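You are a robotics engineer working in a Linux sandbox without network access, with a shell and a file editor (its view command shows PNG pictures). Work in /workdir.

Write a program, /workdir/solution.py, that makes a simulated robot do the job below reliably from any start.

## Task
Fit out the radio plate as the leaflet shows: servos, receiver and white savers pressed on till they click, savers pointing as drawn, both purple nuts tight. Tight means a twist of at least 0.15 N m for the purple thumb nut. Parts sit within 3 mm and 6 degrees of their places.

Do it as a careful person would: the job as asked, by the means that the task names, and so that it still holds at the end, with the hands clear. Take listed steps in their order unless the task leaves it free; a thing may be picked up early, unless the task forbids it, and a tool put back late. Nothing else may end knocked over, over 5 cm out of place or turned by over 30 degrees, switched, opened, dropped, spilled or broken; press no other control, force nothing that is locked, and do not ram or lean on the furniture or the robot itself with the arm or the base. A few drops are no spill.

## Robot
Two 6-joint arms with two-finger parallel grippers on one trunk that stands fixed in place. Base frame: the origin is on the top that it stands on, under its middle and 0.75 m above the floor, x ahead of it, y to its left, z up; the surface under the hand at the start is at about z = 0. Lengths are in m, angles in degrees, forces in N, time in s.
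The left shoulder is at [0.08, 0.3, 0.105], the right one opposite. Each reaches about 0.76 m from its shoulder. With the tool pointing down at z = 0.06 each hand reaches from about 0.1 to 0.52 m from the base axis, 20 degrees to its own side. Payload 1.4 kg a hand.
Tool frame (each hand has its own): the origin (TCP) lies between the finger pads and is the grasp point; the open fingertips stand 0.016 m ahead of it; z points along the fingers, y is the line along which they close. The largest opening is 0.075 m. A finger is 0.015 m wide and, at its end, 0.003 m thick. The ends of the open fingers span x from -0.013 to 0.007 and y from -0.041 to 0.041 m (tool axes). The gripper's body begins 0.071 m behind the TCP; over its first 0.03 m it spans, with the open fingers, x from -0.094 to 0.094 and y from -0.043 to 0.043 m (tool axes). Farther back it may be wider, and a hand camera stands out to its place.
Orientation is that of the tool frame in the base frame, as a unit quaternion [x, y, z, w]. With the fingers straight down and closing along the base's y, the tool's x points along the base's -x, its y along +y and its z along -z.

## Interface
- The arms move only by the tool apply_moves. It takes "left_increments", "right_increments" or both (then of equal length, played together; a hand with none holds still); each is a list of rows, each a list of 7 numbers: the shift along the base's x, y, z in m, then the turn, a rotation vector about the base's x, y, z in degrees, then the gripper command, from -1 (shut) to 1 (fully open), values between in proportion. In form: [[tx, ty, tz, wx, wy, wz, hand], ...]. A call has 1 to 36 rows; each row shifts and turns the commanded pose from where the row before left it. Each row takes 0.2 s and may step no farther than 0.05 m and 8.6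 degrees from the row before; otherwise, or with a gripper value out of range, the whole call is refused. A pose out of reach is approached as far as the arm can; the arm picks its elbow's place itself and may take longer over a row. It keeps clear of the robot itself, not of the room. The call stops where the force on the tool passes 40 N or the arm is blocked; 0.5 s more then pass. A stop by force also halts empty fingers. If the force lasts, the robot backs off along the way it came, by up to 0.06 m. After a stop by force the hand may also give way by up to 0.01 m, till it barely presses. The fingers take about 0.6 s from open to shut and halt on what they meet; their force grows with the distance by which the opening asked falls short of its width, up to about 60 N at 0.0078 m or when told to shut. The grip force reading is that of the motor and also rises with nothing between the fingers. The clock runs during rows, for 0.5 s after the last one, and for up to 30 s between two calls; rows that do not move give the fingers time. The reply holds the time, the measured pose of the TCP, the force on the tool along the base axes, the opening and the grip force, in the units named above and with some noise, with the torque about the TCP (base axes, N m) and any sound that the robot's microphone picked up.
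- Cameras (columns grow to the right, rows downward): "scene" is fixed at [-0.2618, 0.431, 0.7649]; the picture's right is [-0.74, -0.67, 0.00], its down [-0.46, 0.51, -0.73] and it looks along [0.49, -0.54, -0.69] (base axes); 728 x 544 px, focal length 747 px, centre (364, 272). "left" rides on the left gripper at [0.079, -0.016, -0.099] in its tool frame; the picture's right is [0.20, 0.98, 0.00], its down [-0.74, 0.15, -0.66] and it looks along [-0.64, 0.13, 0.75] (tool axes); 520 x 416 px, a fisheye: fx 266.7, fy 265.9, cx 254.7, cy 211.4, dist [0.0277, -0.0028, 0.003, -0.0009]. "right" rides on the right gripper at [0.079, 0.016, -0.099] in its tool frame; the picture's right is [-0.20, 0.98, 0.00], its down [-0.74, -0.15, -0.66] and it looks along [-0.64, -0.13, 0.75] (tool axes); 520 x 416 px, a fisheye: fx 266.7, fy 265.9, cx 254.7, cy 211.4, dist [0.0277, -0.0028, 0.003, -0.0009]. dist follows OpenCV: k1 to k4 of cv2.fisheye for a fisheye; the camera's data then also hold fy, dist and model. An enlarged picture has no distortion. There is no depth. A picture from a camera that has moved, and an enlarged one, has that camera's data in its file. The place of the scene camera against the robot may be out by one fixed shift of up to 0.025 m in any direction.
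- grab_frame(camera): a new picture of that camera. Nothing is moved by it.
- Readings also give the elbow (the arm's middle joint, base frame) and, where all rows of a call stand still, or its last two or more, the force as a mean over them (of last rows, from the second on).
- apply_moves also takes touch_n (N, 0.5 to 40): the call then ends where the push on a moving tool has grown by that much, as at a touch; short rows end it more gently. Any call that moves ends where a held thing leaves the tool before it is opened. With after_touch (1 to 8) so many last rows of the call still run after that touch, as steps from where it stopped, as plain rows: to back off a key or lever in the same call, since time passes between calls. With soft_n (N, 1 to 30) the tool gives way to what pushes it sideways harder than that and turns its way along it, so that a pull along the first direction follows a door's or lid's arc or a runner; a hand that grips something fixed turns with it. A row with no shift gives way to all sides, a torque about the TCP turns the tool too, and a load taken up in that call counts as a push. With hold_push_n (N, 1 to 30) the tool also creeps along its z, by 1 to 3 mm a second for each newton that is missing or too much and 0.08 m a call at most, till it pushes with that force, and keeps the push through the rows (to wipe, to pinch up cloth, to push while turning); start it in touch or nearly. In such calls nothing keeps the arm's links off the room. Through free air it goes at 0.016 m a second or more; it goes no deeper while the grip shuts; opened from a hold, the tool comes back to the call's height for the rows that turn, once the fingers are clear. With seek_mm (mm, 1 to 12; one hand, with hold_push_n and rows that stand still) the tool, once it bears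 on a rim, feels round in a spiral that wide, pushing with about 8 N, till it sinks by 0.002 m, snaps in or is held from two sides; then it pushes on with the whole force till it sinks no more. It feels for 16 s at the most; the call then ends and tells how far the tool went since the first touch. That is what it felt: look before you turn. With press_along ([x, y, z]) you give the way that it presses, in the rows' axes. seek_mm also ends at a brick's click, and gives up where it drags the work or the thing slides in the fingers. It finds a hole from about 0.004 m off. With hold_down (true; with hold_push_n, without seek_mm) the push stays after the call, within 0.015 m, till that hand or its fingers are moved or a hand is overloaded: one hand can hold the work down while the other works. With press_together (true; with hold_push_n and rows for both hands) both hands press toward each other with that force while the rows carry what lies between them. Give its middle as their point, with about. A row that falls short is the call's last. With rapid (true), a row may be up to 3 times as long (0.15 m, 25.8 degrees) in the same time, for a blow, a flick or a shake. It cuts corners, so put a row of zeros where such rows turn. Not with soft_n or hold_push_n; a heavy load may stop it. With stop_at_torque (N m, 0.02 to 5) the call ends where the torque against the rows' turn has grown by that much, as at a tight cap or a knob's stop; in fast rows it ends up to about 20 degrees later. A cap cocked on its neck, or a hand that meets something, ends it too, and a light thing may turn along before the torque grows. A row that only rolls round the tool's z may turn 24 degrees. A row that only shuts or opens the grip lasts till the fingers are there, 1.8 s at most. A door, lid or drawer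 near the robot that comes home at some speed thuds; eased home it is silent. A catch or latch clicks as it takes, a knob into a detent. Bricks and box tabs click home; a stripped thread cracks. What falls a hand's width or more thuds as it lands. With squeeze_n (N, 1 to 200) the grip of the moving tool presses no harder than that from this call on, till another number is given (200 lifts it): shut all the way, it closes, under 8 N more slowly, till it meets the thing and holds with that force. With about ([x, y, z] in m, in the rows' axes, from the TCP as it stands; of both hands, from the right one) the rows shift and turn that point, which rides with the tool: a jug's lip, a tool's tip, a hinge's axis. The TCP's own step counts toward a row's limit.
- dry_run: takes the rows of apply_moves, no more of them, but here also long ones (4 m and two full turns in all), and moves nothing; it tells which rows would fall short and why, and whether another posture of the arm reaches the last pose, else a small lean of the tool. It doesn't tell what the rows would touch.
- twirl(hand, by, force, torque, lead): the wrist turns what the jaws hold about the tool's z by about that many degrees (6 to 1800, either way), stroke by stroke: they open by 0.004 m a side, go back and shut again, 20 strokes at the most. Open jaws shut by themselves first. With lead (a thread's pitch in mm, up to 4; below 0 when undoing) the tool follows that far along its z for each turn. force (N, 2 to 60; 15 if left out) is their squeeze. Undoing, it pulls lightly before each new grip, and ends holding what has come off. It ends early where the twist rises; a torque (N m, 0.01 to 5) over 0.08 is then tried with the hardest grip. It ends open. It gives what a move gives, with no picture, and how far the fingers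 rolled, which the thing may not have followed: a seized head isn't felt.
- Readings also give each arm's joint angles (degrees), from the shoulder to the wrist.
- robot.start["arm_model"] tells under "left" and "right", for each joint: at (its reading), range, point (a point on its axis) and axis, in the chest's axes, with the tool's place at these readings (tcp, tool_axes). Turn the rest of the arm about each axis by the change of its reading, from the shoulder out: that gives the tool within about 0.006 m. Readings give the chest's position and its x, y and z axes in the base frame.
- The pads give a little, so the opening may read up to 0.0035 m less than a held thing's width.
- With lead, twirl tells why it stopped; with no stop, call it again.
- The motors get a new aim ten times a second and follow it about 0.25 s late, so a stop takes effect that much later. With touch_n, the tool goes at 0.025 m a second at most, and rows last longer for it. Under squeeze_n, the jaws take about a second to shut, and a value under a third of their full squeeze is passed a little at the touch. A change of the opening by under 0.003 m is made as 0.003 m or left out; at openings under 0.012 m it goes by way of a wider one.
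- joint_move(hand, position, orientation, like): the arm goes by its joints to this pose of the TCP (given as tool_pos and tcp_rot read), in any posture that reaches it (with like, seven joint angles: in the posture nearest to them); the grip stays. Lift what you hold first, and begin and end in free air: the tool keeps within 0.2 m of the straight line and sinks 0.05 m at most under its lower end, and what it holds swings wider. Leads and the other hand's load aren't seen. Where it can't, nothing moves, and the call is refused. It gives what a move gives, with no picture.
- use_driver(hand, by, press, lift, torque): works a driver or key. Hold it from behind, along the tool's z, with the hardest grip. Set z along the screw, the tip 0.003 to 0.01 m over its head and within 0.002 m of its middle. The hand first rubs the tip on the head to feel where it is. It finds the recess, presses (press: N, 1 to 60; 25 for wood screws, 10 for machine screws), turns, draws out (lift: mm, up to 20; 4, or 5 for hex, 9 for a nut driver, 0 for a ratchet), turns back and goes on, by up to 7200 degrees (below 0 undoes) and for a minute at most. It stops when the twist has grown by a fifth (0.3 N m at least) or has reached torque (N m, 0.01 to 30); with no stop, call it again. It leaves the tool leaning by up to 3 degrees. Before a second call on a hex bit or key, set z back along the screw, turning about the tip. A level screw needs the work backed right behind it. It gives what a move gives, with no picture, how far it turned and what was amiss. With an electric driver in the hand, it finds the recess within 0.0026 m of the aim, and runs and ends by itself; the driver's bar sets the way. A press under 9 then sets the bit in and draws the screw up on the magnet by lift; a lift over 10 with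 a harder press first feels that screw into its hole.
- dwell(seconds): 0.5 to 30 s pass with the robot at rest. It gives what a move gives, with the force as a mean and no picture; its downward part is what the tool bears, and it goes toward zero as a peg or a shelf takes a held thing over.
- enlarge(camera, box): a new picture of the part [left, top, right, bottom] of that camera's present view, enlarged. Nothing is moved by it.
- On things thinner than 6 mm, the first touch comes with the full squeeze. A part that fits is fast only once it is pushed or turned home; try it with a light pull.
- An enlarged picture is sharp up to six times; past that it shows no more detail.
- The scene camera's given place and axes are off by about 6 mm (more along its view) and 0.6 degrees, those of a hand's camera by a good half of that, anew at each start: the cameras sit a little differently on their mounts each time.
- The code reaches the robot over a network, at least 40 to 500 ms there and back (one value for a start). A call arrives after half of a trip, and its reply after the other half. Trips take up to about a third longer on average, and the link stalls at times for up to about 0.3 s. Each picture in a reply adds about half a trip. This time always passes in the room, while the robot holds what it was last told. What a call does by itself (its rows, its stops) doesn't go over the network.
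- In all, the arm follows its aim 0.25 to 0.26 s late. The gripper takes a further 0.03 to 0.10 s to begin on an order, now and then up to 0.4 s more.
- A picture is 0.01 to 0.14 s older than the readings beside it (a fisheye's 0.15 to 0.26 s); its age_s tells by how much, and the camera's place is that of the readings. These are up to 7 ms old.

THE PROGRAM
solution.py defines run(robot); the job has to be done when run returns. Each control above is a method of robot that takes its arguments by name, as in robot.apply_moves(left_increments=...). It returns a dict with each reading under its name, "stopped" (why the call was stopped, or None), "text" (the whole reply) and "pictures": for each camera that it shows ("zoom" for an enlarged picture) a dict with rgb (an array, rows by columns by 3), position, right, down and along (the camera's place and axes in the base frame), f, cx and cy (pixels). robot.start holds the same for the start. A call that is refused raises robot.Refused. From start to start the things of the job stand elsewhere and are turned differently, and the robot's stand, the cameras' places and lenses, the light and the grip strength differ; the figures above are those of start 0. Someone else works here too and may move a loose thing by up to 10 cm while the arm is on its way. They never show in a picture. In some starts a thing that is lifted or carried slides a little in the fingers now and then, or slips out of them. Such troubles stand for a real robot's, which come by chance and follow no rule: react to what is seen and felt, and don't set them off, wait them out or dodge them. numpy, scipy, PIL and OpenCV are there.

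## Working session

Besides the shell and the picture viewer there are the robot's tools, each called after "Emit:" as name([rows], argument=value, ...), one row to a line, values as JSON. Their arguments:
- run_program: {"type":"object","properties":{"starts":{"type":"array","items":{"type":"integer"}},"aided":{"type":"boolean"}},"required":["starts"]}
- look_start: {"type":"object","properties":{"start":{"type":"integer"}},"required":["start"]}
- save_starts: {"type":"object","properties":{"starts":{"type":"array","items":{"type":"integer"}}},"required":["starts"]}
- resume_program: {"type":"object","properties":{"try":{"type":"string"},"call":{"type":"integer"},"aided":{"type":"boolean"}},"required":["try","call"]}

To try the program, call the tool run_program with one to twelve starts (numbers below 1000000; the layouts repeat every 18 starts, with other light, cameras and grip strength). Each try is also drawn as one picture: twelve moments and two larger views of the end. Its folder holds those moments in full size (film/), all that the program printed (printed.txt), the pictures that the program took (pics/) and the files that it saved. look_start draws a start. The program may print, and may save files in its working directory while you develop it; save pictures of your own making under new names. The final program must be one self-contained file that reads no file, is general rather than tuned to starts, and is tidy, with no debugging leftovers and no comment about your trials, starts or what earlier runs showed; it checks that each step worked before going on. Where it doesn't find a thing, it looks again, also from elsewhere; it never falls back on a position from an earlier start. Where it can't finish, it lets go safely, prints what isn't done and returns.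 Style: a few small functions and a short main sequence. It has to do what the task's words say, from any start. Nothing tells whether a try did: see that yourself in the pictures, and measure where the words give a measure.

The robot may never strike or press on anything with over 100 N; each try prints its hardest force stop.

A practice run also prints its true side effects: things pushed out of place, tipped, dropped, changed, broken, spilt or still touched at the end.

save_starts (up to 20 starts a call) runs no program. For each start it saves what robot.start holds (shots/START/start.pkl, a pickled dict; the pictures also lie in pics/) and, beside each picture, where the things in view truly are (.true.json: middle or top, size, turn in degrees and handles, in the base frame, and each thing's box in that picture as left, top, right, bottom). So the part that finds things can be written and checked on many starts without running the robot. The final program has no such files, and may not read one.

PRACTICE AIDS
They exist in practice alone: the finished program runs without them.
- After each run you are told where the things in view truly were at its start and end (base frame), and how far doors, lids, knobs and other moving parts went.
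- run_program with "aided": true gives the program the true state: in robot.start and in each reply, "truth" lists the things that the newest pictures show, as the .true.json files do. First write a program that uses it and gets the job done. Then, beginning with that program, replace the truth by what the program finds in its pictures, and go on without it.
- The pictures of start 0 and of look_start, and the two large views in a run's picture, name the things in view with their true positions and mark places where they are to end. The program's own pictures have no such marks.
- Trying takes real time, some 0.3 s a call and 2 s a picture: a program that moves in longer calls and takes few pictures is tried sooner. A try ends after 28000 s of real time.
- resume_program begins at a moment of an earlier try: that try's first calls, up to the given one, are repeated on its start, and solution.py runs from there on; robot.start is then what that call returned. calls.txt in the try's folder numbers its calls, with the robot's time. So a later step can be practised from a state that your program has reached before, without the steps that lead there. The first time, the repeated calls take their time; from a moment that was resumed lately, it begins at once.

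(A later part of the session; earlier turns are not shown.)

```bash
cd /workdir && wc -l src/* && cat src/i_carry.py src/j_nuts.py src/k_main.py
```

```text
  129 src/a_geometry.py
  140 src/b_shapes.py
  248 src/c_vision.py
  191 src/d_arm.py
  133 src/e_room.py
  197 src/f_parts.py
  287 src/g_bench.py
  165 src/i_carry.py
   88 src/j_nuts.py
   60 src/k_main.py
 1638 total
# ---------------------------------------------------------------- picking and placing

OVER_THE_STUDS = 0.1
AIMS = np.vstack([np.zeros((4, 2)), circle(0, 0, 0.8, 4), circle(0, 0, 1.5, 6)]) * MM


class Carry:
    """A part that an arm has picked up. `seen` is its pose in the tool's frame as the camera has it."""

    def __init__(self, bench, part, arm, grasp, lean, twist):
        self.bench, self.part, self.arm, self.grasp = bench, part, arm, grasp
        arm.opening, self.depth_error = grasp.opening, 0.0
        bench.travel(arm, raised(askew(arm, part.pose @ grasp.pose, lean, twist), 0.03))
        bench.see_loose(arm, part)
        T = askew(arm, part.pose @ grasp.pose, lean, twist)
        arm.land(raised(T, 0.014), 1.2 * MM)
        arm.lower(T)
        arm.grip(0)
        if abs(arm.width - grasp.width + MM) > 3 * MM:
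            raise Setback("the grasp missed")
        arm.carry, self.seen = self, inv(askew(arm, part.pose @ grasp.pose, lean, 0)) @ part.pose
        arm.glide(raised(arm.tool, 0.03))
        self.clicks_before = arm.clicks
        self.look()

    @property
    def held(self):
        return pose(self.depth_error * unit(self.seen[:3, 3] - self.arm.mount[:3, 3])) @ self.seen

    @property
    def clicked(self):
        return self.arm.clicks > self.clicks_before

    def look(self):
        self.seen = self.bench.see_held(self.arm, self.part, self.seen)

    def let_go(self, room):
        self.arm.carry = None
        self.arm.grip(self.arm.width + room)
        self.arm.glide(raised(self.arm.tool, 0.033))

    def set_down(self, T):
        arm = self.arm
        self.bench.travel(arm, raised(T, 0.03) @ inv(self.held))
        with suppress(Setback):
            self.look()
            arm.land(raised(T, 0.005) @ inv(self.held), 3 * MM)
        arm.glide(raised(T, -0.002) @ inv(self.held), 2 * MM)
        arm.relax()
        self.part.pose = T
        self.let_go(0.016)

    def put_aside(self):
        """Sets the part down on a free spot, in whichever way suits the arm best."""
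        part, obstacles = self.part, self.bench.obstacles(self.part)
        places = [T for spot in free_spots(obstacles, part) for T in part.lyings(spot, part.rests)]
        if not places:
            raise Setback("no room to put it down")
        self.set_down(min(places, key=lambda T: stance_cost(self.arm, T @ inv(self.held), self.grasp, obstacles, 0.03)))

    def offset(self, place):
        """Looks how the part stands against a place on the plate."""
        self.look()
        self.plate = self.bench.see_plate(self.arm, screens=[(self.part.shape, self.arm.tool @ self.seen)], near=place)
        return gap(place, inv(self.plate) @ self.arm.tool @ self.held)

    def approach(self, place):
        """Brings the part high over its place, and from there straight down."""
        T = self.bench.plate @ place @ inv(self.held)
        self.bench.travel(self.arm, raised(T, self.part.entry + 0.012), T[2, 3] - place[2, 3] + OVER_THE_STUDS)
        self.offset(place)
        self.part.pose = self.bench.plate @ place
        self.arm.glide(raised(self.plate @ place, self.part.entry + 0.012) @ inv(self.held))

    def line_up(self, place, aim):
        """Holds the part just over the mouth of its place; gives its height."""
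        for attempt in range(4):
            self.arm.land(self.plate @ pose((*aim, self.part.entry + 0.003)) @ place @ inv(self.held), 0.6 * MM)
            off = self.offset(place)
            if norm(off[:2] - aim) < (0.8 + 0.15 * attempt) * MM and norm(off[3:]) < 2 * DEG:
                break
        return off[2]

    def enter(self, place):
        """Feeds the part into the mouth of its place, and gives its height there.

        If it catches, it stands on the rim, which tells how far the camera is out; it is lifted for another try."""
        arm, entry = self.arm, self.part.entry
        for aim in AIMS:
            height = self.line_up(place, aim)
            arm.glide(raised(arm.tool, entry - height - 0.006), 1.5 * MM)
            *aside, height = self.offset(place)[:3]
            if norm(aside) < 4 * MM and height < entry - min(0.003, entry / 3):
                return height
            if norm(aside) < 4 * MM and abs(height - entry) > MM:
                self.depth_error = np.clip(self.depth_error + 1.2 * (height - entry), -3 * MM, 4 * MM)
            arm.glide(raised(arm.tool, max(0, entry - height) + 0.004), 2 * MM)
        raise Setback("it does not go in")

    def seat(self, place):
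        """Takes the part down to its seat."""
        for _ in range(2):
            height = self.enter(place)
            self.arm.glide(raised(self.arm.tool, -height - 0.002), 3 * MM)
            self.arm.press(12 if self.part.clicks else 4)
            if self.clicked or norm(self.offset(place)[:3]) < 5 * MM:
                return
            self.arm.glide(raised(self.arm.tool, self.part.entry + 0.004), 3 * MM)
        raise Setback("it does not go home")

    def take_higher(self):
        """Lets the seated part settle and grips it higher up, in case the fingertips bear on the plate."""
        higher = raised(self.arm.tool, 3.5 * MM)
        self.arm.grip(self.grasp.opening)
        self.arm.glide(raised(higher, 0.012), 3 * MM)
        self.arm.land(higher, 1 * MM, 3)
        self.arm.grip(0)
        self.arm.glide(raised(self.arm.tool, -2 * MM), 1.5 * MM)

    def click(self):
        """Pushes harder and harder till the part clicks."""
        for push, force in enumerate((18, 24, 18, 24, 30)):
            if push == 2 and not self.clicked:
                self.take_higher()
            if not self.clicked:
                self.arm.press(force)


def fetch(bench, part, place):
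    """Gets the part into a hand that can put it in its place. A grasp counts as poor till it has served."""
    for _ in range(6):
        bench.search([part])
        if part.pose is None:
            raise Setback("it is not to be found")
        arm, grasp, slant, stop = plan(bench.arms, part, bench.plate @ place, bench.obstacles(part))
        say('PLAN', part.name, arm.name, grasp.tilt, slant, None if stop is None else stop[:3, 3] / MM)
        if not arm.calibrated:
            bench.look_about(arm)
            continue
        doubt = 5 + grasp.drawback
        part.discourage(grasp, doubt)
        carry = Carry(bench, part, arm, grasp, *slant)
        if stop is None:
            return carry
        carry.set_down(stop)
        part.discourage(grasp, -doubt)
    raise Setback("no good hold on it")


def fit(bench, part, place):
    """Puts a part in its place, presses it home, and checks that it stays there."""
    carry = fetch(bench, part, place)
    arm, obstacles = carry.arm, bench.obstacles(part)
    place = min(part.twins(place), key=lambda twin: stance_cost(
        arm, bench.plate @ twin @ inv(carry.held), carry.grasp, obstacles, part.entry + 0.012))
    carry.approach(place)
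    carry.seat(place)
    if part.clicks:
        carry.click()
    carry.let_go(0.008)
    if part.clicks and not carry.clicked:
        raise Setback("it has not clicked")
    if part.swivels or not part.clicks:
        bench.see_placed(arm, part, place)
    part.place = place
# ---------------------------------------------------------------- the nuts

TWIST_LOOSE, TWIST_TIGHT, NOTCH = 0.18, 0.38, 3 * DEG


def stroke_for(bench, arm, nut, place, held, lift=0.0):
    """The longest run of places, a notch apart, through which the arm can turn a nut clockwise."""
    obstacles, longest, run, roll = bench.obstacles(nut), [], [], -np.inf
    for angle in np.arange(0, 600 * DEG, NOTCH):
        T = bench.plate @ raised(place, 1.5 * MM) @ flat(0, 0, -angle) @ inv(held)
        roll, last_roll = joints_for(arm.foot, T)[5], roll
        free = abs(roll) < 100 * DEG and stance_cost(arm, T, nut.grasps[0], obstacles, 0 if run else lift) < 7
        run = (run if roll > last_roll else []) + [place @ flat(0, 0, -angle)] if free else []
        longest = max(longest, run, key=len)
    return longest


def wind(arm, poses):
    """Turns the tool through the poses: briskly, but notch by notch while it feels a twist.

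    Gives the angle turned, and whether the nut came tight."""
    path, k, easy, stiff, hard = [joints_for(arm.foot, T) for T in poses], 1, 0, 0, 0
    while k < len(path) and hard < 2 and stiff < 12:
        if easy < 3:
            arm.follow([path[k]])
            twist = arm.reply[arm.name + "_moment"][2]
            say('twist', k, twist)
            easy, stiff = (easy + 1, 0) if twist < TWIST_LOOSE else (0, stiff + 1)
            k, hard = k + 1, hard + 1 if twist > TWIST_TIGHT else 0
        else:
            arm.follow(path[k:k + 4] + path[k + 4:-1:2] + path[-1:], stop_at_torque=0.25)
            k, easy = max(k + 1, np.abs(np.array(path)[:, 5] - arm.joints[5]).argmin() + 2), 0
    arm.relax()
    return k * NOTCH, hard == 2


def start_nut(bench, nut, place):
    """Sets a nut on its stud and gives it a first turn."""
    carry = fetch(bench, nut, place)
    stroke = stroke_for(bench, carry.arm, nut, place, carry.held, 0.022)
    if not stroke:
        raise Setback("no room to turn it")
    carry.approach(stroke[0])
    height = carry.enter(stroke[0])
    nut.place = place
    nut.turned, _ = wind(carry.arm, [raised(carry.plate @ T, height - 0.002) @ inv(carry.held) for T in stroke])
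    carry.let_go(0.016)


def turn_nut(bench, nut):
    """One stroke on a nut that is on its stud; tells whether it came tight."""
    choices = [(arm, grasp, stroke_for(bench, arm, nut, nut.place, inv(grasp.pose)))
               for arm in bench.arms for grasp in nut.grasps[:3]]
    arm, grasp, stroke = max(choices, key=lambda c: len(c[2]) * (3 - 2 * c[0].parked) / (1 + abs(c[1].tilt) / 30))
    if not stroke:
        raise Setback("no room to turn it")
    bench.calibrate(arm)
    arm.opening = grasp.opening
    start = bench.plate @ stroke[0] @ grasp.pose
    bench.travel(arm, start, start[2, 3] + 0.024)
    plate = bench.see_plate(arm, near=nut.place)
    poses = [raised(plate @ place @ grasp.pose, max(0.5, 2 - 0.2 * k) * MM) for k, place in enumerate(stroke)]
    arm.land(poses[0], 1 * MM, 3)
    arm.grip(0)
    if abs(arm.width - grasp.width + MM) > 3 * MM:
        raise Setback("the grasp missed")
    angle, tight = wind(arm, poses)
    nut.turned += angle
    say('NUT', nut.place[1, 3], round(nut.turned / DEG), tight)
    arm.grip(grasp.opening)
    arm.glide(raised(arm.tool, 0.022))
    return tight


def tighten(bench, nuts):
    """Runs the nuts down by turns, since the bar would tip on the battery, and tries each once more at the end."""
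    for _ in range(2):
        loose = list(nuts)
        while loose:
            nut = min(loose, key=lambda nut: nut.turned)
            if nut.turned > 10 * 2 * np.pi:
                raise Setback("a nut does not come tight")
            if turn_nut(bench, nut):
                if nut.turned < 4 * 2 * np.pi:
                    raise Setback("a nut binds before it is down")
                loose.remove(nut)


# ---------------------------------------------------------------- the job

TRIES = 12


def recover(bench):
    """Backs off, looks about and puts down what is still held."""
    for arm in bench.arms:
        if not arm.carry or arm.carry.part.place is not None or arm.width < 4 * MM:
            arm.carry = None
            arm.grip(max(arm.opening, arm.width + 0.012))
        if not arm.parked:
            arm.relax()
            arm.joint_play = JOINT_PLAY.copy()
            arm.glide(raised(arm.tool, 0.03))
    bench.take_stock()
    for carry in [arm.carry for arm in bench.arms if arm.carry]:
        carry.put_aside()


def attempt(bench, name, step, *arguments):
    """Runs a step, and again after each setback."""
    for number in range(TRIES):
        try:
            if number:
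                recover(bench)
            return step(bench, *arguments)
        except Setback as setback:
            say('SETBACK', setback)
            print(f"Setback with {name}: {setback}.")
    raise Setback("too many setbacks")


def run(robot):
    parts = [servo("blue"), servo("red"), receiver(), battery(), bar(), nut(), nut(), saver(), saver()]
    steering, throttle, radio, pack, clamp, *nuts, first_saver, second_saver = parts
    steps = [("finding the plate and the parts", Bench.get_ready),
             ("the steering servo", fit, steering, in_plate(-74, 0, 16)),
             ("the speed servo", fit, throttle, in_plate(-30, 0, 16)),
             ("the receiver", fit, radio, in_plate(14, 0, 43.5)),
             ("the battery", fit, pack, in_plate(66, 0, 43.5)),
             ("the battery bar", fit, clamp, in_plate(66, 0, 72.5)),
             ("the first nut", start_nut, nuts[0], in_plate(66, 35, 80.5)),
             ("the second nut", start_nut, nuts[1], in_plate(66, -35, 80.5)),
             ("tightening the nuts", tighten, nuts),
             ("the steering saver", fit, first_saver, in_plate(-74, -10, 56)),
             ("the speed saver", fit, second_saver, in_plate(-30, -10, 56))]
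    bench = Bench(robot, parts)
    try:
        while steps:
            attempt(bench, *steps[0])
            steps.pop(0)
        print("The radio plate is fitted out.")
    except (Setback, robot.Refused) as trouble:
        print(f"Not done ({trouble}): {', '.join(name for name, *_ in steps)}.")
        with suppress(Setback, robot.Refused):
            recover(bench)
    for arm in bench.arms:
        with suppress(Setback, robot.Refused):
            bench.park(arm)
```

```bash
cd /workdir && cat src/g_bench.py src/f_parts.py
```

```text
# ---------------------------------------------------------------- the bench: what is known, and how to look

FROM_AFAR, ON_TABLE = trust((6, 6, 0.5), (0.8, 0.8, 8)), trust((6, 6, 3), (0.8, 0.8, 8))
IN_HAND = trust((4, 0.5, 4), (1.5, 6, 1.5))
IN_FRONT = (np.abs(GRID[..., 0] - 0.25) < 0.17) & (np.abs(GRID[..., 1]) < 0.35)
VIEWING_RANGE = np.radians([[-95, -35, 55, 0, 0, -10], [40, 35, 135, 0, 0, 10]])
LOOKOUTS = ((0.38, 0.08), (0.38, 0.3), (0.14, 0.1), (0.3, -0.04), (0.25, 0.45))  # ahead, and out to the arm's side


class Bench:
    """The arms, the plate and the parts. The joints' offsets and the plate's pose are estimated together."""

    def __init__(self, robot, parts):
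        self.parts, self.scene, self.arms = parts, Camera(robot, "scene"), [Arm(robot, "right"), Arm(robot, "left")]
        self.state, self.doubt = np.zeros(21), block_diag(*(arm.first_doubt() for arm in self.arms), np.eye(3))
        self.bare, self.plate_in_doubt = np.zeros(GRID_SIZE, bool), False
        self.random = np.random.default_rng(0)

    @property
    def plate(self):
        return flat(*self.state[18:])

    def things(self, without=None):
        return [(PLATE, self.plate)] + [(part.shape, part.pose if part.place is None else self.plate @ part.place)
                                        for part in self.parts if part is not without and part.pose is not None]

    def obstacles(self, without=None):
        """The arms keep to the strip of table that they and the parts stand on."""
        sideways = [arm.foot[1] + 0.03 * arm.outward for arm in self.arms]
        sideways += [part.middle[1] for part in self.parts if part.pose is not None]
        strip = (GRID[..., 1] > min(sideways) - 0.04) & (GRID[..., 1] < max(sideways) + 0.04)
        robot = [(TRUNK, np.eye(4)), *((PEDESTAL, pose(arm.foot)) for arm in self.arms)]
        return Obstacles(robot + self.things(without), self.bare & strip)

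    @property
    def fitted_plate(self):
        """The plate's model, with the edges hidden that the parts on it hide."""
        shape = copy(PLATE)
        shape.planes = PLATE.planes + [planes @ inv(part.place) for part in self.parts if part.place is not None
                                       for planes in part.shape.planes]
        return shape

    def move(self, arm, goal):
        """Takes the arm to these joint angles through free air."""
        points, part = hand_points(arm.opening), None
        if arm.carry:
            part = arm.carry.part
            points = np.vstack([hand_points(round(arm.width, 3)), put(arm.carry.held, part.shape.hull)])
        if not arm.follow(route(arm, goal, self.obstacles(part), points)) or np.abs(arm.joints - goal).max() > 4 * DEG:
            raise Setback("a move was cut short")

    def park(self, arm):
        if not arm.parked:
            self.move(arm, PARKED)
            arm.parked = True

    def travel(self, arm, T, height=0.0):
        """Takes the tool to a pose, or to a height above it, after the other arm has made way."""
        self.park(self.arms[1 - self.arms.index(arm)])
        goal = arm.reaches(T, margin=DEG)
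        if goal is None:
            raise Setback("out of reach")
        arm.parked = False
        self.move(arm, lifted(arm, goal, height))

    def face(self, arm, target, distance, roll=None):
        """Takes the arm to a safe posture in which the hand points at a target from about this far."""
        obstacles, choices = self.obstacles(), []
        for q in self.random.uniform(*VIEWING_RANGE, (600, 6)):
            q[0], q[5] = q[0] * arm.outward, q[5] + (arm.joints[5] if roll is None else roll)
            ahead, aside, up = (target - linkage(arm.foot, q)[1][3]) @ turn(q[0] * Z)
            q[3] = np.arctan2(-ahead, -up) + np.pi - q[1] - q[2]
            q[4] = np.pi / 2 - np.arctan2(aside, np.hypot(ahead, up) - WRIST)
            q = np.clip(q - arm.offsets, *(JOINT_RANGE + [7 * DEG, -7 * DEG]).T) + arm.offsets
            T = tool_at(arm.foot, q)
            seen_at = put(inv(T), target) - [-0.03, 0, distance]
            if T[2, 3] > 0.15 and norm(seen_at) < 0.3:
                depth, risk = obstacles.risk(arm, q, hand_points(FULL_OPENING))
                wish = norm(seen_at / [0.02, 0.02, 0.04]) + np.arccos(-T[2, 2]) / (20 * DEG)
                choices.append((wish + 5 * risk + 1e3 * (depth > -0.03), q))
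        if not choices:
            raise Setback("no place to look from")
        self.travel(arm, tool_at(arm.foot, min(choices, key=lambda choice: choice[0])[1]))

    def find_plate(self):
        """Finds the plate with the scene camera; gives its pose as that camera has it."""
        view, shape, prior = self.scene.picture(), self.fitted_plate, trust(15, (1, 1, 8))
        yaws = np.arange(0, 360, 10) * DEG
        match = max((recognise(shape, [flat(x, y, yaw) for yaw in yaws], view, 0.085, prior, finalists=3)
                     for x, y in product((0.12, 0.27, 0.42), np.arange(-0.4, 0.4, 0.15))),
                    key=lambda match: match.score * min(match.support, 250))
        guesses = [match.pose @ flat(x * MM, 0, yaw) for x in (0, -22, 22, -44, 44) for yaw in (0, np.pi)]
        match = recognise(shape, guesses, self.scene.zoom(put(match.pose, PLATE.hull), 0.05), 0.012, prior, finalists=6)
        view = self.scene.zoom(put(match.pose, PLATE.hull), 0.015)
        match = recognise(shape, [match.pose], view, 0.005, prior)
        if match.score < 0.45:
            raise Setback("the plate is not to be seen")
        self.state[18:] = *match.pose[:2, 3], np.arctan2(*match.pose[1::-1, 0])
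        self.doubt[18:], self.doubt[:, 18:] = 0, 0
        self.doubt[18:, 18:] = np.diag([0.015, 0.015, 0.7 * DEG]) ** 2
        return match.pose

    def learn(self, arm, plate_seen):
        """Kalman update from the plate as the arm has just seen it."""
        joints, foot = np.split(9 * self.arms.index(arm) + np.arange(9), [6])
        reading, tool_on_plate = arm.joints - arm.offsets, inv(plate_seen) @ arm.tool

        def error(x):
            return gap(tool_at(arm.given_foot + x[foot], reading + x[joints]), flat(*x[18:]) @ tool_on_plate)

        x, noise = self.state, np.linalg.inv(trust(0.7, 0.25))
        for k in range(4):
            J = np.array([(error(x + 1e-6 * e) - error(x)) / 1e-6 for e in np.eye(21)]).T
            if k == 0 and arm.calibrated:
                shifted = error(x) @ np.linalg.solve(J @ self.doubt @ J.T + noise, error(x)) > 60
                self.doubt[18:, 18:] += np.diag([1, 1, 10]) ** 2 * (0.02 if shifted else 0.0003) ** 2
            gain = self.doubt @ J.T @ np.linalg.inv(J @ self.doubt @ J.T + noise)
            x = self.state - gain @ (error(x) + J @ (self.state - x))
        self.state, self.doubt = x, self.doubt - gain @ J @ self.doubt
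        arm.offsets, arm.foot = x[joints], arm.given_foot + x[foot]
        return arm.tool @ inv(tool_on_plate)

    def see_plate(self, arm, reach=0.008, screens=(), near=None):
        """The plate's pose as this arm's camera has it; `near` is the place on it that matters."""
        deck = np.c_[rectangle(0, 0, 96, 44), np.full(4, DECK)] * MM
        if near is not None:
            deck[:, 0] = deck[:, 0].clip(*np.clip(near[0, 3], -0.04, 0.04) + [-0.056, 0.056])
        view = arm.zoom(put(self.plate, deck), reach)
        guesses, prior = [self.plate], trust(4, 1)
        if reach > 0.015:
            shifts = product(*[(0, -0.5 * reach, 0.5 * reach)[:3 if reach > 0.03 else 1]] * 2, (0, -0.012, 0.012))
            guesses = [pose(shift) @ self.plate @ flat(0, 0, yaw * DEG)
                       for shift in shifts for yaw in (0, -4, 4, -8, 8)]
            reach, prior = max(0.5 * reach, 0.02), trust(15, 4)
        shape, screens = self.fitted_plate, [*arm.screens, *screens]
        match = recognise(shape, guesses, view, reach, prior, screens, finalists=8)
        if match.score < 0.64:
            starts = [pose(3 * MM * way) @ self.plate for way in (0 * X, X, -X, Y, -Y, -Z)]
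            match = best_of([match, *(Match([(shape, view)], T, prior, None, screens) for T in starts)])
        self.plate_in_doubt = match.score < 0.55 or match.support < 60
        if match.score < (0.5 if len(guesses) > 1 else 0.45) or match.support < 60:
            raise Setback("the plate is not where it was")
        return self.learn(arm, match.pose)

    def calibrate(self, arm):
        """Learns the arm's offsets from several views of the plate, and fixes those that would shift the map."""
        if arm.calibrated:
            return
        arm.find_mount()
        reaches = [0.08, 0.04, 0.02, 0.02, 0.02, 0.02]
        for roll, distance in [(0, 0.2), (-45, 0.16), (-90, 0.12), (10, 0.12), (50, 0.2), (90, 0.12)] * 2:
            with suppress(Setback):
                if reaches:
                    self.face(arm, put(self.plate, DECK * MM * Z), distance, roll * DEG)
                    self.see_plate(arm, reaches[0])
                    reaches.pop(0)
        if reaches:
            raise Setback("the plate is not to be seen")
        for k in 9 * self.arms.index(arm) + np.array([0, 6, 7]):
            self.doubt = self.doubt - np.outer(self.doubt[k], self.doubt[k]) / self.doubt[k, k]
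        arm.calibrated = True

    def map_table(self, view):
        """Adds the table that shows in a picture to the map of what is bare; gives its pixels."""
        known = self.bare if self.bare.any() else IN_FRONT
        wood = wood_in(view, GRID[known])
        seen = view.sample(wood, GRID, False) & view.overlooks(GRID)
        seen = cv2.morphologyEx(seen.astype(np.uint8), cv2.MORPH_OPEN, disc(6 * MM))
        labels = cv2.connectedComponents(seen)[1]
        self.bare |= np.isin(labels, labels[known & (seen > 0)])
        self.bare |= cv2.dilate(height_map(self.things()), disc(8 * MM)) > 0
        return wood

    def survey(self, camera):
        """Looks for the parts that are missing, and for those whose places show empty."""
        view = camera.picture()
        wood = self.map_table(view)
        for part in self.parts:
            if part.place is None and not any(arm.carry and arm.carry.part is part for arm in self.arms):
                spots = patches(view, wood, part.colour, part.shape)
                if part.pose is None:
                    self.identify(camera, part, spots)
                elif view.sample(wood, part.middle, False) and all(norm(spot - part.middle) > 0.025 for spot in spots):
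                    self.identify(camera, part, [part.middle, *spots])

    def identify(self, camera, part, spots):
        """Takes a closer look at the spots where nothing is known to be, for the one that has the part's shape."""
        taken, best, reach = height_map(self.things(part)) > 0, 0.56, max(0.012, part.radius / 2)
        known = [put(T, shape.middle) for shape, T in self.things(part)]
        for spot in [spot for spot in spots if not taken[cells(spot[None])]][:4]:
            view = camera.zoom([spot], part.radius + reach + 0.004)
            match = recognise(part.shape, part.lyings(spot), view, reach, FROM_AFAR, camera.screens, finalists=8)
            say('identify', part.name, spot / MM, '%.2f/%d' % (match.score, match.support))
            middle = put(match.pose, part.shape.middle)
            if match.merit > best and all(norm(middle - other) > 0.018 for other in known):
                part.pose, best = part.levelled(match.pose), match.merit
            if best > 0.65:
                return

    def search(self, parts):
        """Looks about, with one camera after the other, till these parts are found."""
        self.survey(self.scene)
        for arm, lookout in product(self.arms, LOOKOUTS):
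            if all(part.pose is not None for part in parts):
                return
            self.look_out(arm, *lookout)
            self.survey(self.scene)

    def look_out(self, arm, ahead, out):
        self.calibrate(arm)
        self.face(arm, np.array([ahead, out * arm.outward, 0]), 0.22)
        self.survey(arm)

    def look_about(self, arm):
        for lookout in LOOKOUTS[:3]:
            self.look_out(arm, *lookout)

    def get_ready(self):
        """Finds the plate, ties the right arm and the scene camera to it, and finds the parts."""
        arm, scene_on_plate = self.arms[0], inv(self.find_plate()) @ self.scene.mount
        self.scene.mount = self.plate @ scene_on_plate
        self.map_table(self.scene.picture())
        self.calibrate(arm)
        self.park(arm)
        self.scene.mount = self.plate @ scene_on_plate
        self.bare[:] = False
        self.survey(self.scene)
        self.look_about(arm)
        self.search(self.parts)

    def take_stock(self):
        """Gets the arms out of the way and looks where things are now."""
        for arm in self.arms:
            self.park(arm)
        for afresh in (False, True):
            if self.plate_in_doubt and self.arms[0].calibrated:
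                with suppress(Setback):
                    if afresh:
                        self.park(self.arms[0])
                        self.find_plate()
                    self.face(self.arms[0], put(self.plate, DECK * MM * Z), 0.16)
                    self.see_plate(self.arms[0], 0.025)

    def see_loose(self, arm, part, reach=0.02):
        """Measures a part on the table from close by."""
        view, before = arm.zoom(put(part.pose, part.shape.hull), reach), part.pose
        guesses = [turned(before, yaw * DEG * Z, part.middle) for yaw in (0, -8, 8)]
        match = recognise(part.shape, guesses, view, reach, ON_TABLE, arm.screens)
        other = recognise(part.shape, part.lyings(part.middle), view, reach, ON_TABLE, arm.screens, finalists=8)
        say('loose', part.name, '%.2f %.2f' % (match.score, other.score), gap(match.pose, other.pose) / U)
        match = other if other.score > match.score + 0.03 else match
        part.pose = part.rolled_as_printed(part.levelled(match.pose), view) if match.merit > 0.45 else None
        if part.pose is None or norm(gap(before, part.pose)[3:]) > 20 * DEG:
            raise Setback("it does not lie as it did")

    def see_held(self, arm, part, held):
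        """The part's pose in the tool's frame."""
        view = arm.zoom(put(arm.tool @ held, part.shape.hull), 6 * MM)
        view.pose = arm.mount
        screens = [(fingers_shape(arm.width), np.eye(4)), (PLATE, inv(arm.tool) @ self.plate)]
        match = recognise(part.shape, [held], view, 3 * MM, IN_HAND, screens, held)
        if match.score < 0.6:
            guesses = [turned(raised(held, z * MM), pitch * DEG * Y, 10 * MM * Z)
                       for z in (-5, 0, 5) for pitch in range(-30, 31, 6)]
            match = best_of([match, recognise(part.shape, guesses, view, 8 * MM, IN_HAND, screens, held)])
        if part.swivels:
            match = swivelled(part.shape, match, view, IN_HAND, screens)
        if match.score < 0.4 or part.swivels and match.support < 135:
            raise Setback("it is not in the fingers as it should be")
        return match.pose

    def see_placed(self, arm, part, place):
        """Checks a part that has been let go at its place; how far it is from the camera is the least sure."""
        plate = self.see_plate(arm, screens=[(part.shape, self.plate @ place)], near=place)
        view = arm.zoom(put(plate @ place, part.shape.hull), 8 * MM)
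        guesses = [raised(plate @ place, z * MM) for z in (0, 5, 10)]
        screens = [*arm.screens, (PLATE, plate)]
        match = recognise(part.shape, guesses, view, 4 * MM, trust(4, 4), screens)
        if part.swivels:
            match = swivelled(part.shape, match, view, trust(4, (1, 1, 4)), screens)
        part.pose = self.plate @ inv(plate) @ match.pose
        off, ray = gap(plate @ place, match.pose), unit(match.pose[:3, 3] - view.eye)
        say('placed', off / U, norm(off[:3] - 0.6 * (off[:3] @ ray) * ray) / MM)
        if norm(off[:3] - 0.6 * (off[:3] @ ray) * ray) > 3 * MM or norm(off[3:]) > 5 * DEG:
            raise Setback("it does not lie in its place")


# ---------------------------------------------------------------- the parts and how they can be held

UPRIGHT = np.eye(4)
ROLLS = [turned(UPRIGHT, k * np.pi / 2 * Y, 14.5 * MM * Z) for k in (1, -1, 2)]
PRINTED_AREA = np.dstack([*np.meshgrid(np.arange(-6, 6, 0.25), np.arange(-23, 23, 0.25)), np.full((184, 48), 29)]) * MM
STEEP_TILTS = (0, -15, 15, -30, 30, -40, 40, -45, 45)
ON_ITS_SIDE = [pose((-way * 19 * MM, 0, 10 * MM), turn(way * np.pi / 2 * Y)) for way in (1, -1)]


class Grasp:
    """A pose of the tool in a part's frame. The fingertips straddle `point` and stay `floor` above the table."""

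    def __init__(self, rest, point, heading, tilt, width, floor):
        axes = turn(heading * DEG * Z) @ turn(tilt * DEG * Y) @ DOWN
        tip = np.r_[put(rest, np.array(point) * MM)[:2], (floor + 6 * abs(np.sin(tilt * DEG))) * MM]
        self.pose = inv(rest) @ pose(tip - axes @ [-MM, 0, FINGERTIP], axes)
        self.rest, self.tilt, self.width, self.drawback = rest, tilt, width * MM, 0.0
        self.opening = min(self.width + 16 * MM, FULL_OPENING)


def grasps(rest, point, headings, width, floor, tilts=(0, -12, 12, -24, 24)):
    return [Grasp(rest, point, heading, tilt, width, floor) for heading in headings for tilt in tilts]


class Part:
    """It is fitted with one of `holds`; `spares` only serve to move it about on the table.

    `symmetry` counts the turns at which it looks the same; `entry` is how far it goes down into its place.
    Besides upright it can lie in `rests`, and in `rolls`, which only its print tells from upright.
    One that `swivels` has a round hub, so neither the fingers nor its seat set the way it points."""

    def __init__(self, name, shape, holds, spares, symmetry, entry, rests=(), rolls=(), clicks=False, swivels=False):
        self.name, self.shape, self.symmetry = name, shape, symmetry
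        self.grasps, self.fitting_grasps = holds + spares, [grasp for grasp in holds if abs(grasp.tilt) <= 12]
        self.entry, self.clicks, self.swivels = entry * MM, clicks, swivels
        self.rests, self.unlike_rests, self.rolls = [UPRIGHT, *rests, *rolls], [UPRIGHT, *rests], rolls
        self.colour, self.radius = name.split()[0], norm(shape.hull - shape.middle).max()
        self.pose = self.place = None

    def discourage(self, grasp, amount):
        """Adds to the drawback of a grasp and of those like it."""
        for other in self.grasps:
            other.drawback += amount * max(0, 1 - norm(gap(grasp.pose, other.pose) / np.repeat([0.04, 50 * DEG], 3)))

    def twins(self, T):
        return [T @ flat(0, 0, 2 * np.pi * k / self.symmetry) for k in range(self.symmetry)]

    def lyings(self, spot, rests=None, step=12):
        """The ways in which it may lie with its middle over a spot on the table."""
        rests = rests or self.unlike_rests
        return [flat(*spot[:2], yaw * DEG) @ pose(-put(rest, self.shape.middle) * [1, 1, 0]) @ rest
                for rest in rests for yaw in range(0, 360 // (self.symmetry if len(rests) == 1 else 1), step)]

    def rolled_as_printed(self, T, view):
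        """The roll of T that has the print where it shows, or else out of sight, on a side rather than below."""
        def likelihood(rolled):
            points = put(rolled, PRINTED_AREA)
            if unit(view.eye - points.mean((0, 1))) @ rolled[:3, 2] < 0.4:
                return 0.015 + 0.001 * round(rolled[2, 2])
            light = view.sample(view.tones[..., 0], points, 1).astype(np.float32)
            return (cv2.morphologyEx(light, cv2.MORPH_BLACKHAT, np.ones((9, 9))) > 0.03 * light).mean()

        return max((T @ roll for roll in (UPRIGHT, *self.rolls)), key=likelihood) if self.rolls else T

    @property
    def middle(self):
        return put(self.pose, self.shape.middle)

    def rest_of(self, T):
        return max(self.rests, key=lambda rest: rest[2, :3] @ T[2, :3])

    def levelled(self, T):
        """The nearest pose in which the part lies level."""
        M = T[:3, :3] @ self.rest_of(T)[:3, :3].T
        axes = turn(np.arctan2(M[1, 0] - M[0, 1], M[0, 0] + M[1, 1]) * Z) @ self.rest_of(T)[:3, :3]
        return pose(put(T, self.shape.middle) - axes @ self.shape.middle, axes)


def servo(colour):
    holds, spares = grasps(UPRIGHT, (0, 2, 0), (90, 270), 20, 29.5), []
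    for rest in ON_ITS_SIDE:
        spares += grasps(rest, (0, 0, 27.1), (0, 180), 54, 2.5, STEEP_TILTS)
        spares += grasps(rest, (0, 12, 19), (90, 270), 38, 4) + grasps(rest, (0, -10, 22), (90, 270), 43.5, 3)
        spares += grasps(rest, (0, 0, 12), [180 * (rest[0, 2] > 0)], 40, 4, (0, -12, 12))
    return Part(colour + " servo", servo_shape(), holds, spares, 1, 25.5, ON_ITS_SIDE, clicks=True)


def receiver():
    holds = grasps(UPRIGHT, (0, 0, 0), (90, 270), 26, 9.5) + grasps(UPRIGHT, (0, 0, 0), (0, 180), 36, 9.5)
    return Part("green receiver", receiver_shape(), holds, [], 1, 6, clicks=True)


def battery():
    holds, spares = grasps(UPRIGHT, (0, 0, 0), (90, 270), 29, 12.5), []
    for rest in (UPRIGHT, *ROLLS):
        spares += grasps(rest, (0, 0, 14.5), (0, 180), 52, 8, STEEP_TILTS)
        spares += [grasp for y in (-14, 14) for grasp in grasps(rest, (0, y, 14.5), (90, 270), 29, 10, (0, -24, 24))]
    return Part("orange battery", battery_shape(), holds, spares, 2, 9, rolls=ROLLS)


def bar():
    holds = grasps(UPRIGHT, (0, 0, 0), (90, 270), 18, 1.5)
    spares = [grasp for y in (-33, -18, 18, 33) for grasp in grasps(UPRIGHT, (0, y, 0), (90, 270), 18, 2)]
    return Part("yellow bar", bar_shape(), holds, spares, 2, 17.5)


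def nut():
    return Part("purple nut", nut_shape(), grasps(UPRIGHT, (0, 0, 0), range(0, 360, 30), 24, 5), [], 12, 9.5)


def saver():
    """Its arm has to show beside the fingers; with that pointing at the camera, its distance is hard to tell."""
    holds = grasps(UPRIGHT, (0, 0, 0), [*range(-15, 200, 30), 270], 15, 4.5)
    part = Part("white saver", saver_shape(), holds, [], 1, 5.5, clicks=True, swivels=True)
    for heading, amount in ((90, 8), (270, 3), (-15, 1.5), (195, 1.5)):
        part.discourage(Grasp(UPRIGHT, (0, 0, 0), heading, 0, 15, 4.5), amount)
    return part


def in_plate(x, y, z):
    return pose(np.array([x, y, z]) * MM)


# ---------------------------------------------------------------- choosing grasps

REGRASP_COST = 10.0
SLANTS = ((0, 0, 0), (10, 5, 0), (10, 0, -10), (10, 0, 10), (20, 10, 0), (22, 0, -20), (22, 0, 20))  # cost, lean, twist


def stance_cost(arm, T, grasp, obstacles, lift):
    """What speaks against holding the tool at T and `lift` above it; infinite if that cannot be done."""
    low = arm.reaches(T) if T[2, 2] < -0.6 else None
    high = None if low is None else arm.reaches(raised(T, lift))
    if high is None:
        return np.inf
    depth, risk = obstacles.risk(arm, low, hand_points(grasp.opening))
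    depth = max(depth, 0.005 - room_from_robot(arm, high))
    slack = np.minimum([low, high] - JOINT_RANGE[:, 0], JOINT_RANGE[:, 1] - [low, high]).min(0)
    strain = (1 - slack / np.radians([15, 15, 25, 15, 15, 15])).clip(0).sum()
    cost = risk * (1 + risk / 50) + 3 * strain + 5 * (1 + T[2, 2]) + 2 * (not arm.calibrated)
    return cost if depth <= 0 else cost + 40 + 5 * depth / MM if depth < 0.01 else np.inf


def askew(arm, T, lean, twist):
    """The tool pose leaned about the fingertips, so that the arm need not stretch as far, and twisted about them."""
    tip = put(T, FINGERTIP * Z)
    return turned(turned(T, twist * DEG * Z, tip), lean * DEG * unit(np.cross(tip - arm.foot, Z)), tip)


def best_pick(arm, part, grasp, obstacles):
    """Cost, lean and twist of a pick; where the hand has no room to stand square, the fingers square the part up."""
    best = np.inf, 0, 0
    for extra, lean, twist in SLANTS if grasp.rest is part.rest_of(part.pose) else ():
        if extra < best[0] and (grasp.width < 0.03 or not twist):
            T = askew(arm, part.pose @ grasp.pose, lean, twist)
            best = min(best, (extra + stance_cost(arm, T, grasp, obstacles, 0.03), lean, twist))
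    return best


def free_spots(obstacles, part, count=8):
    """Places on the table with room for a part, some way apart."""
    spots = np.array(list(product(np.arange(0.16, 0.42, 0.02), np.arange(-0.5, 0.2, 0.02), [0])))
    room, chosen = obstacles.room[cells(spots)], []
    for spot in spots[np.argsort(-room)][np.sort(-room) < -part.radius - 0.006]:
        if all(norm(spot - other) > 0.07 for other in chosen):
            chosen.append(spot)
    return chosen[:count]


def plan(arms, part, goal, obstacles):
    """The first move of the best way to the goal, with stops on the table to turn the part or change hands.

    Gives the arm, the grasp, its lean and twist, and where to take the part (None for the goal)."""
    holds = list(product(arms, part.grasps))
    drawbacks = np.array([grasp.drawback for _, grasp in holds])
    picks = np.array([best_pick(arm, part, grasp, obstacles) for arm, grasp in holds])
    endings = np.full(len(holds), np.inf)
    for k, (arm, grasp) in enumerate(holds):
        for T in part.twins(goal) if grasp in part.fitting_grasps else ():
            cost = stance_cost(arm, T @ grasp.pose, grasp, obstacles, part.entry + 0.015) + abs(grasp.tilt) / 4
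            endings[k] = min(endings[k], cost)
    onward, stops = endings, [None] * len(holds)
    if (picks[:, 0] + drawbacks + endings).min() > REGRASP_COST:
        now = part.rest_of(part.pose)
        rests = [rest for rest in part.rests if rest is now or rest[2, 2] > now[2, 2] + 0.5]
        places = [T for spot in free_spots(obstacles, part) for T in part.lyings(spot, rests, 15)]
        there = np.array([[stance_cost(arm, T @ grasp.pose, grasp, obstacles, 0.03) for arm, grasp in holds]
                          for T in places])
        made_for = np.array([[grasp.rest is part.rest_of(T) for _, grasp in holds] for T in places])
        for _ in range(3 if places else 0):
            by_stop = there + np.where(made_for, there + drawbacks + onward, np.inf).min(1)[:, None] + REGRASP_COST
            onward = np.minimum(endings, by_stop.min(0))
            stops = [places[k] if better else None for k, better in zip(by_stop.argmin(0), onward < endings)]
    totals = picks[:, 0] + drawbacks + onward
    if not np.isfinite(totals.min()):
        raise Setback("no way to take it to its place")
    return *holds[totals.argmin()], picks[totals.argmin(), 1:], stops[totals.argmin()]
```

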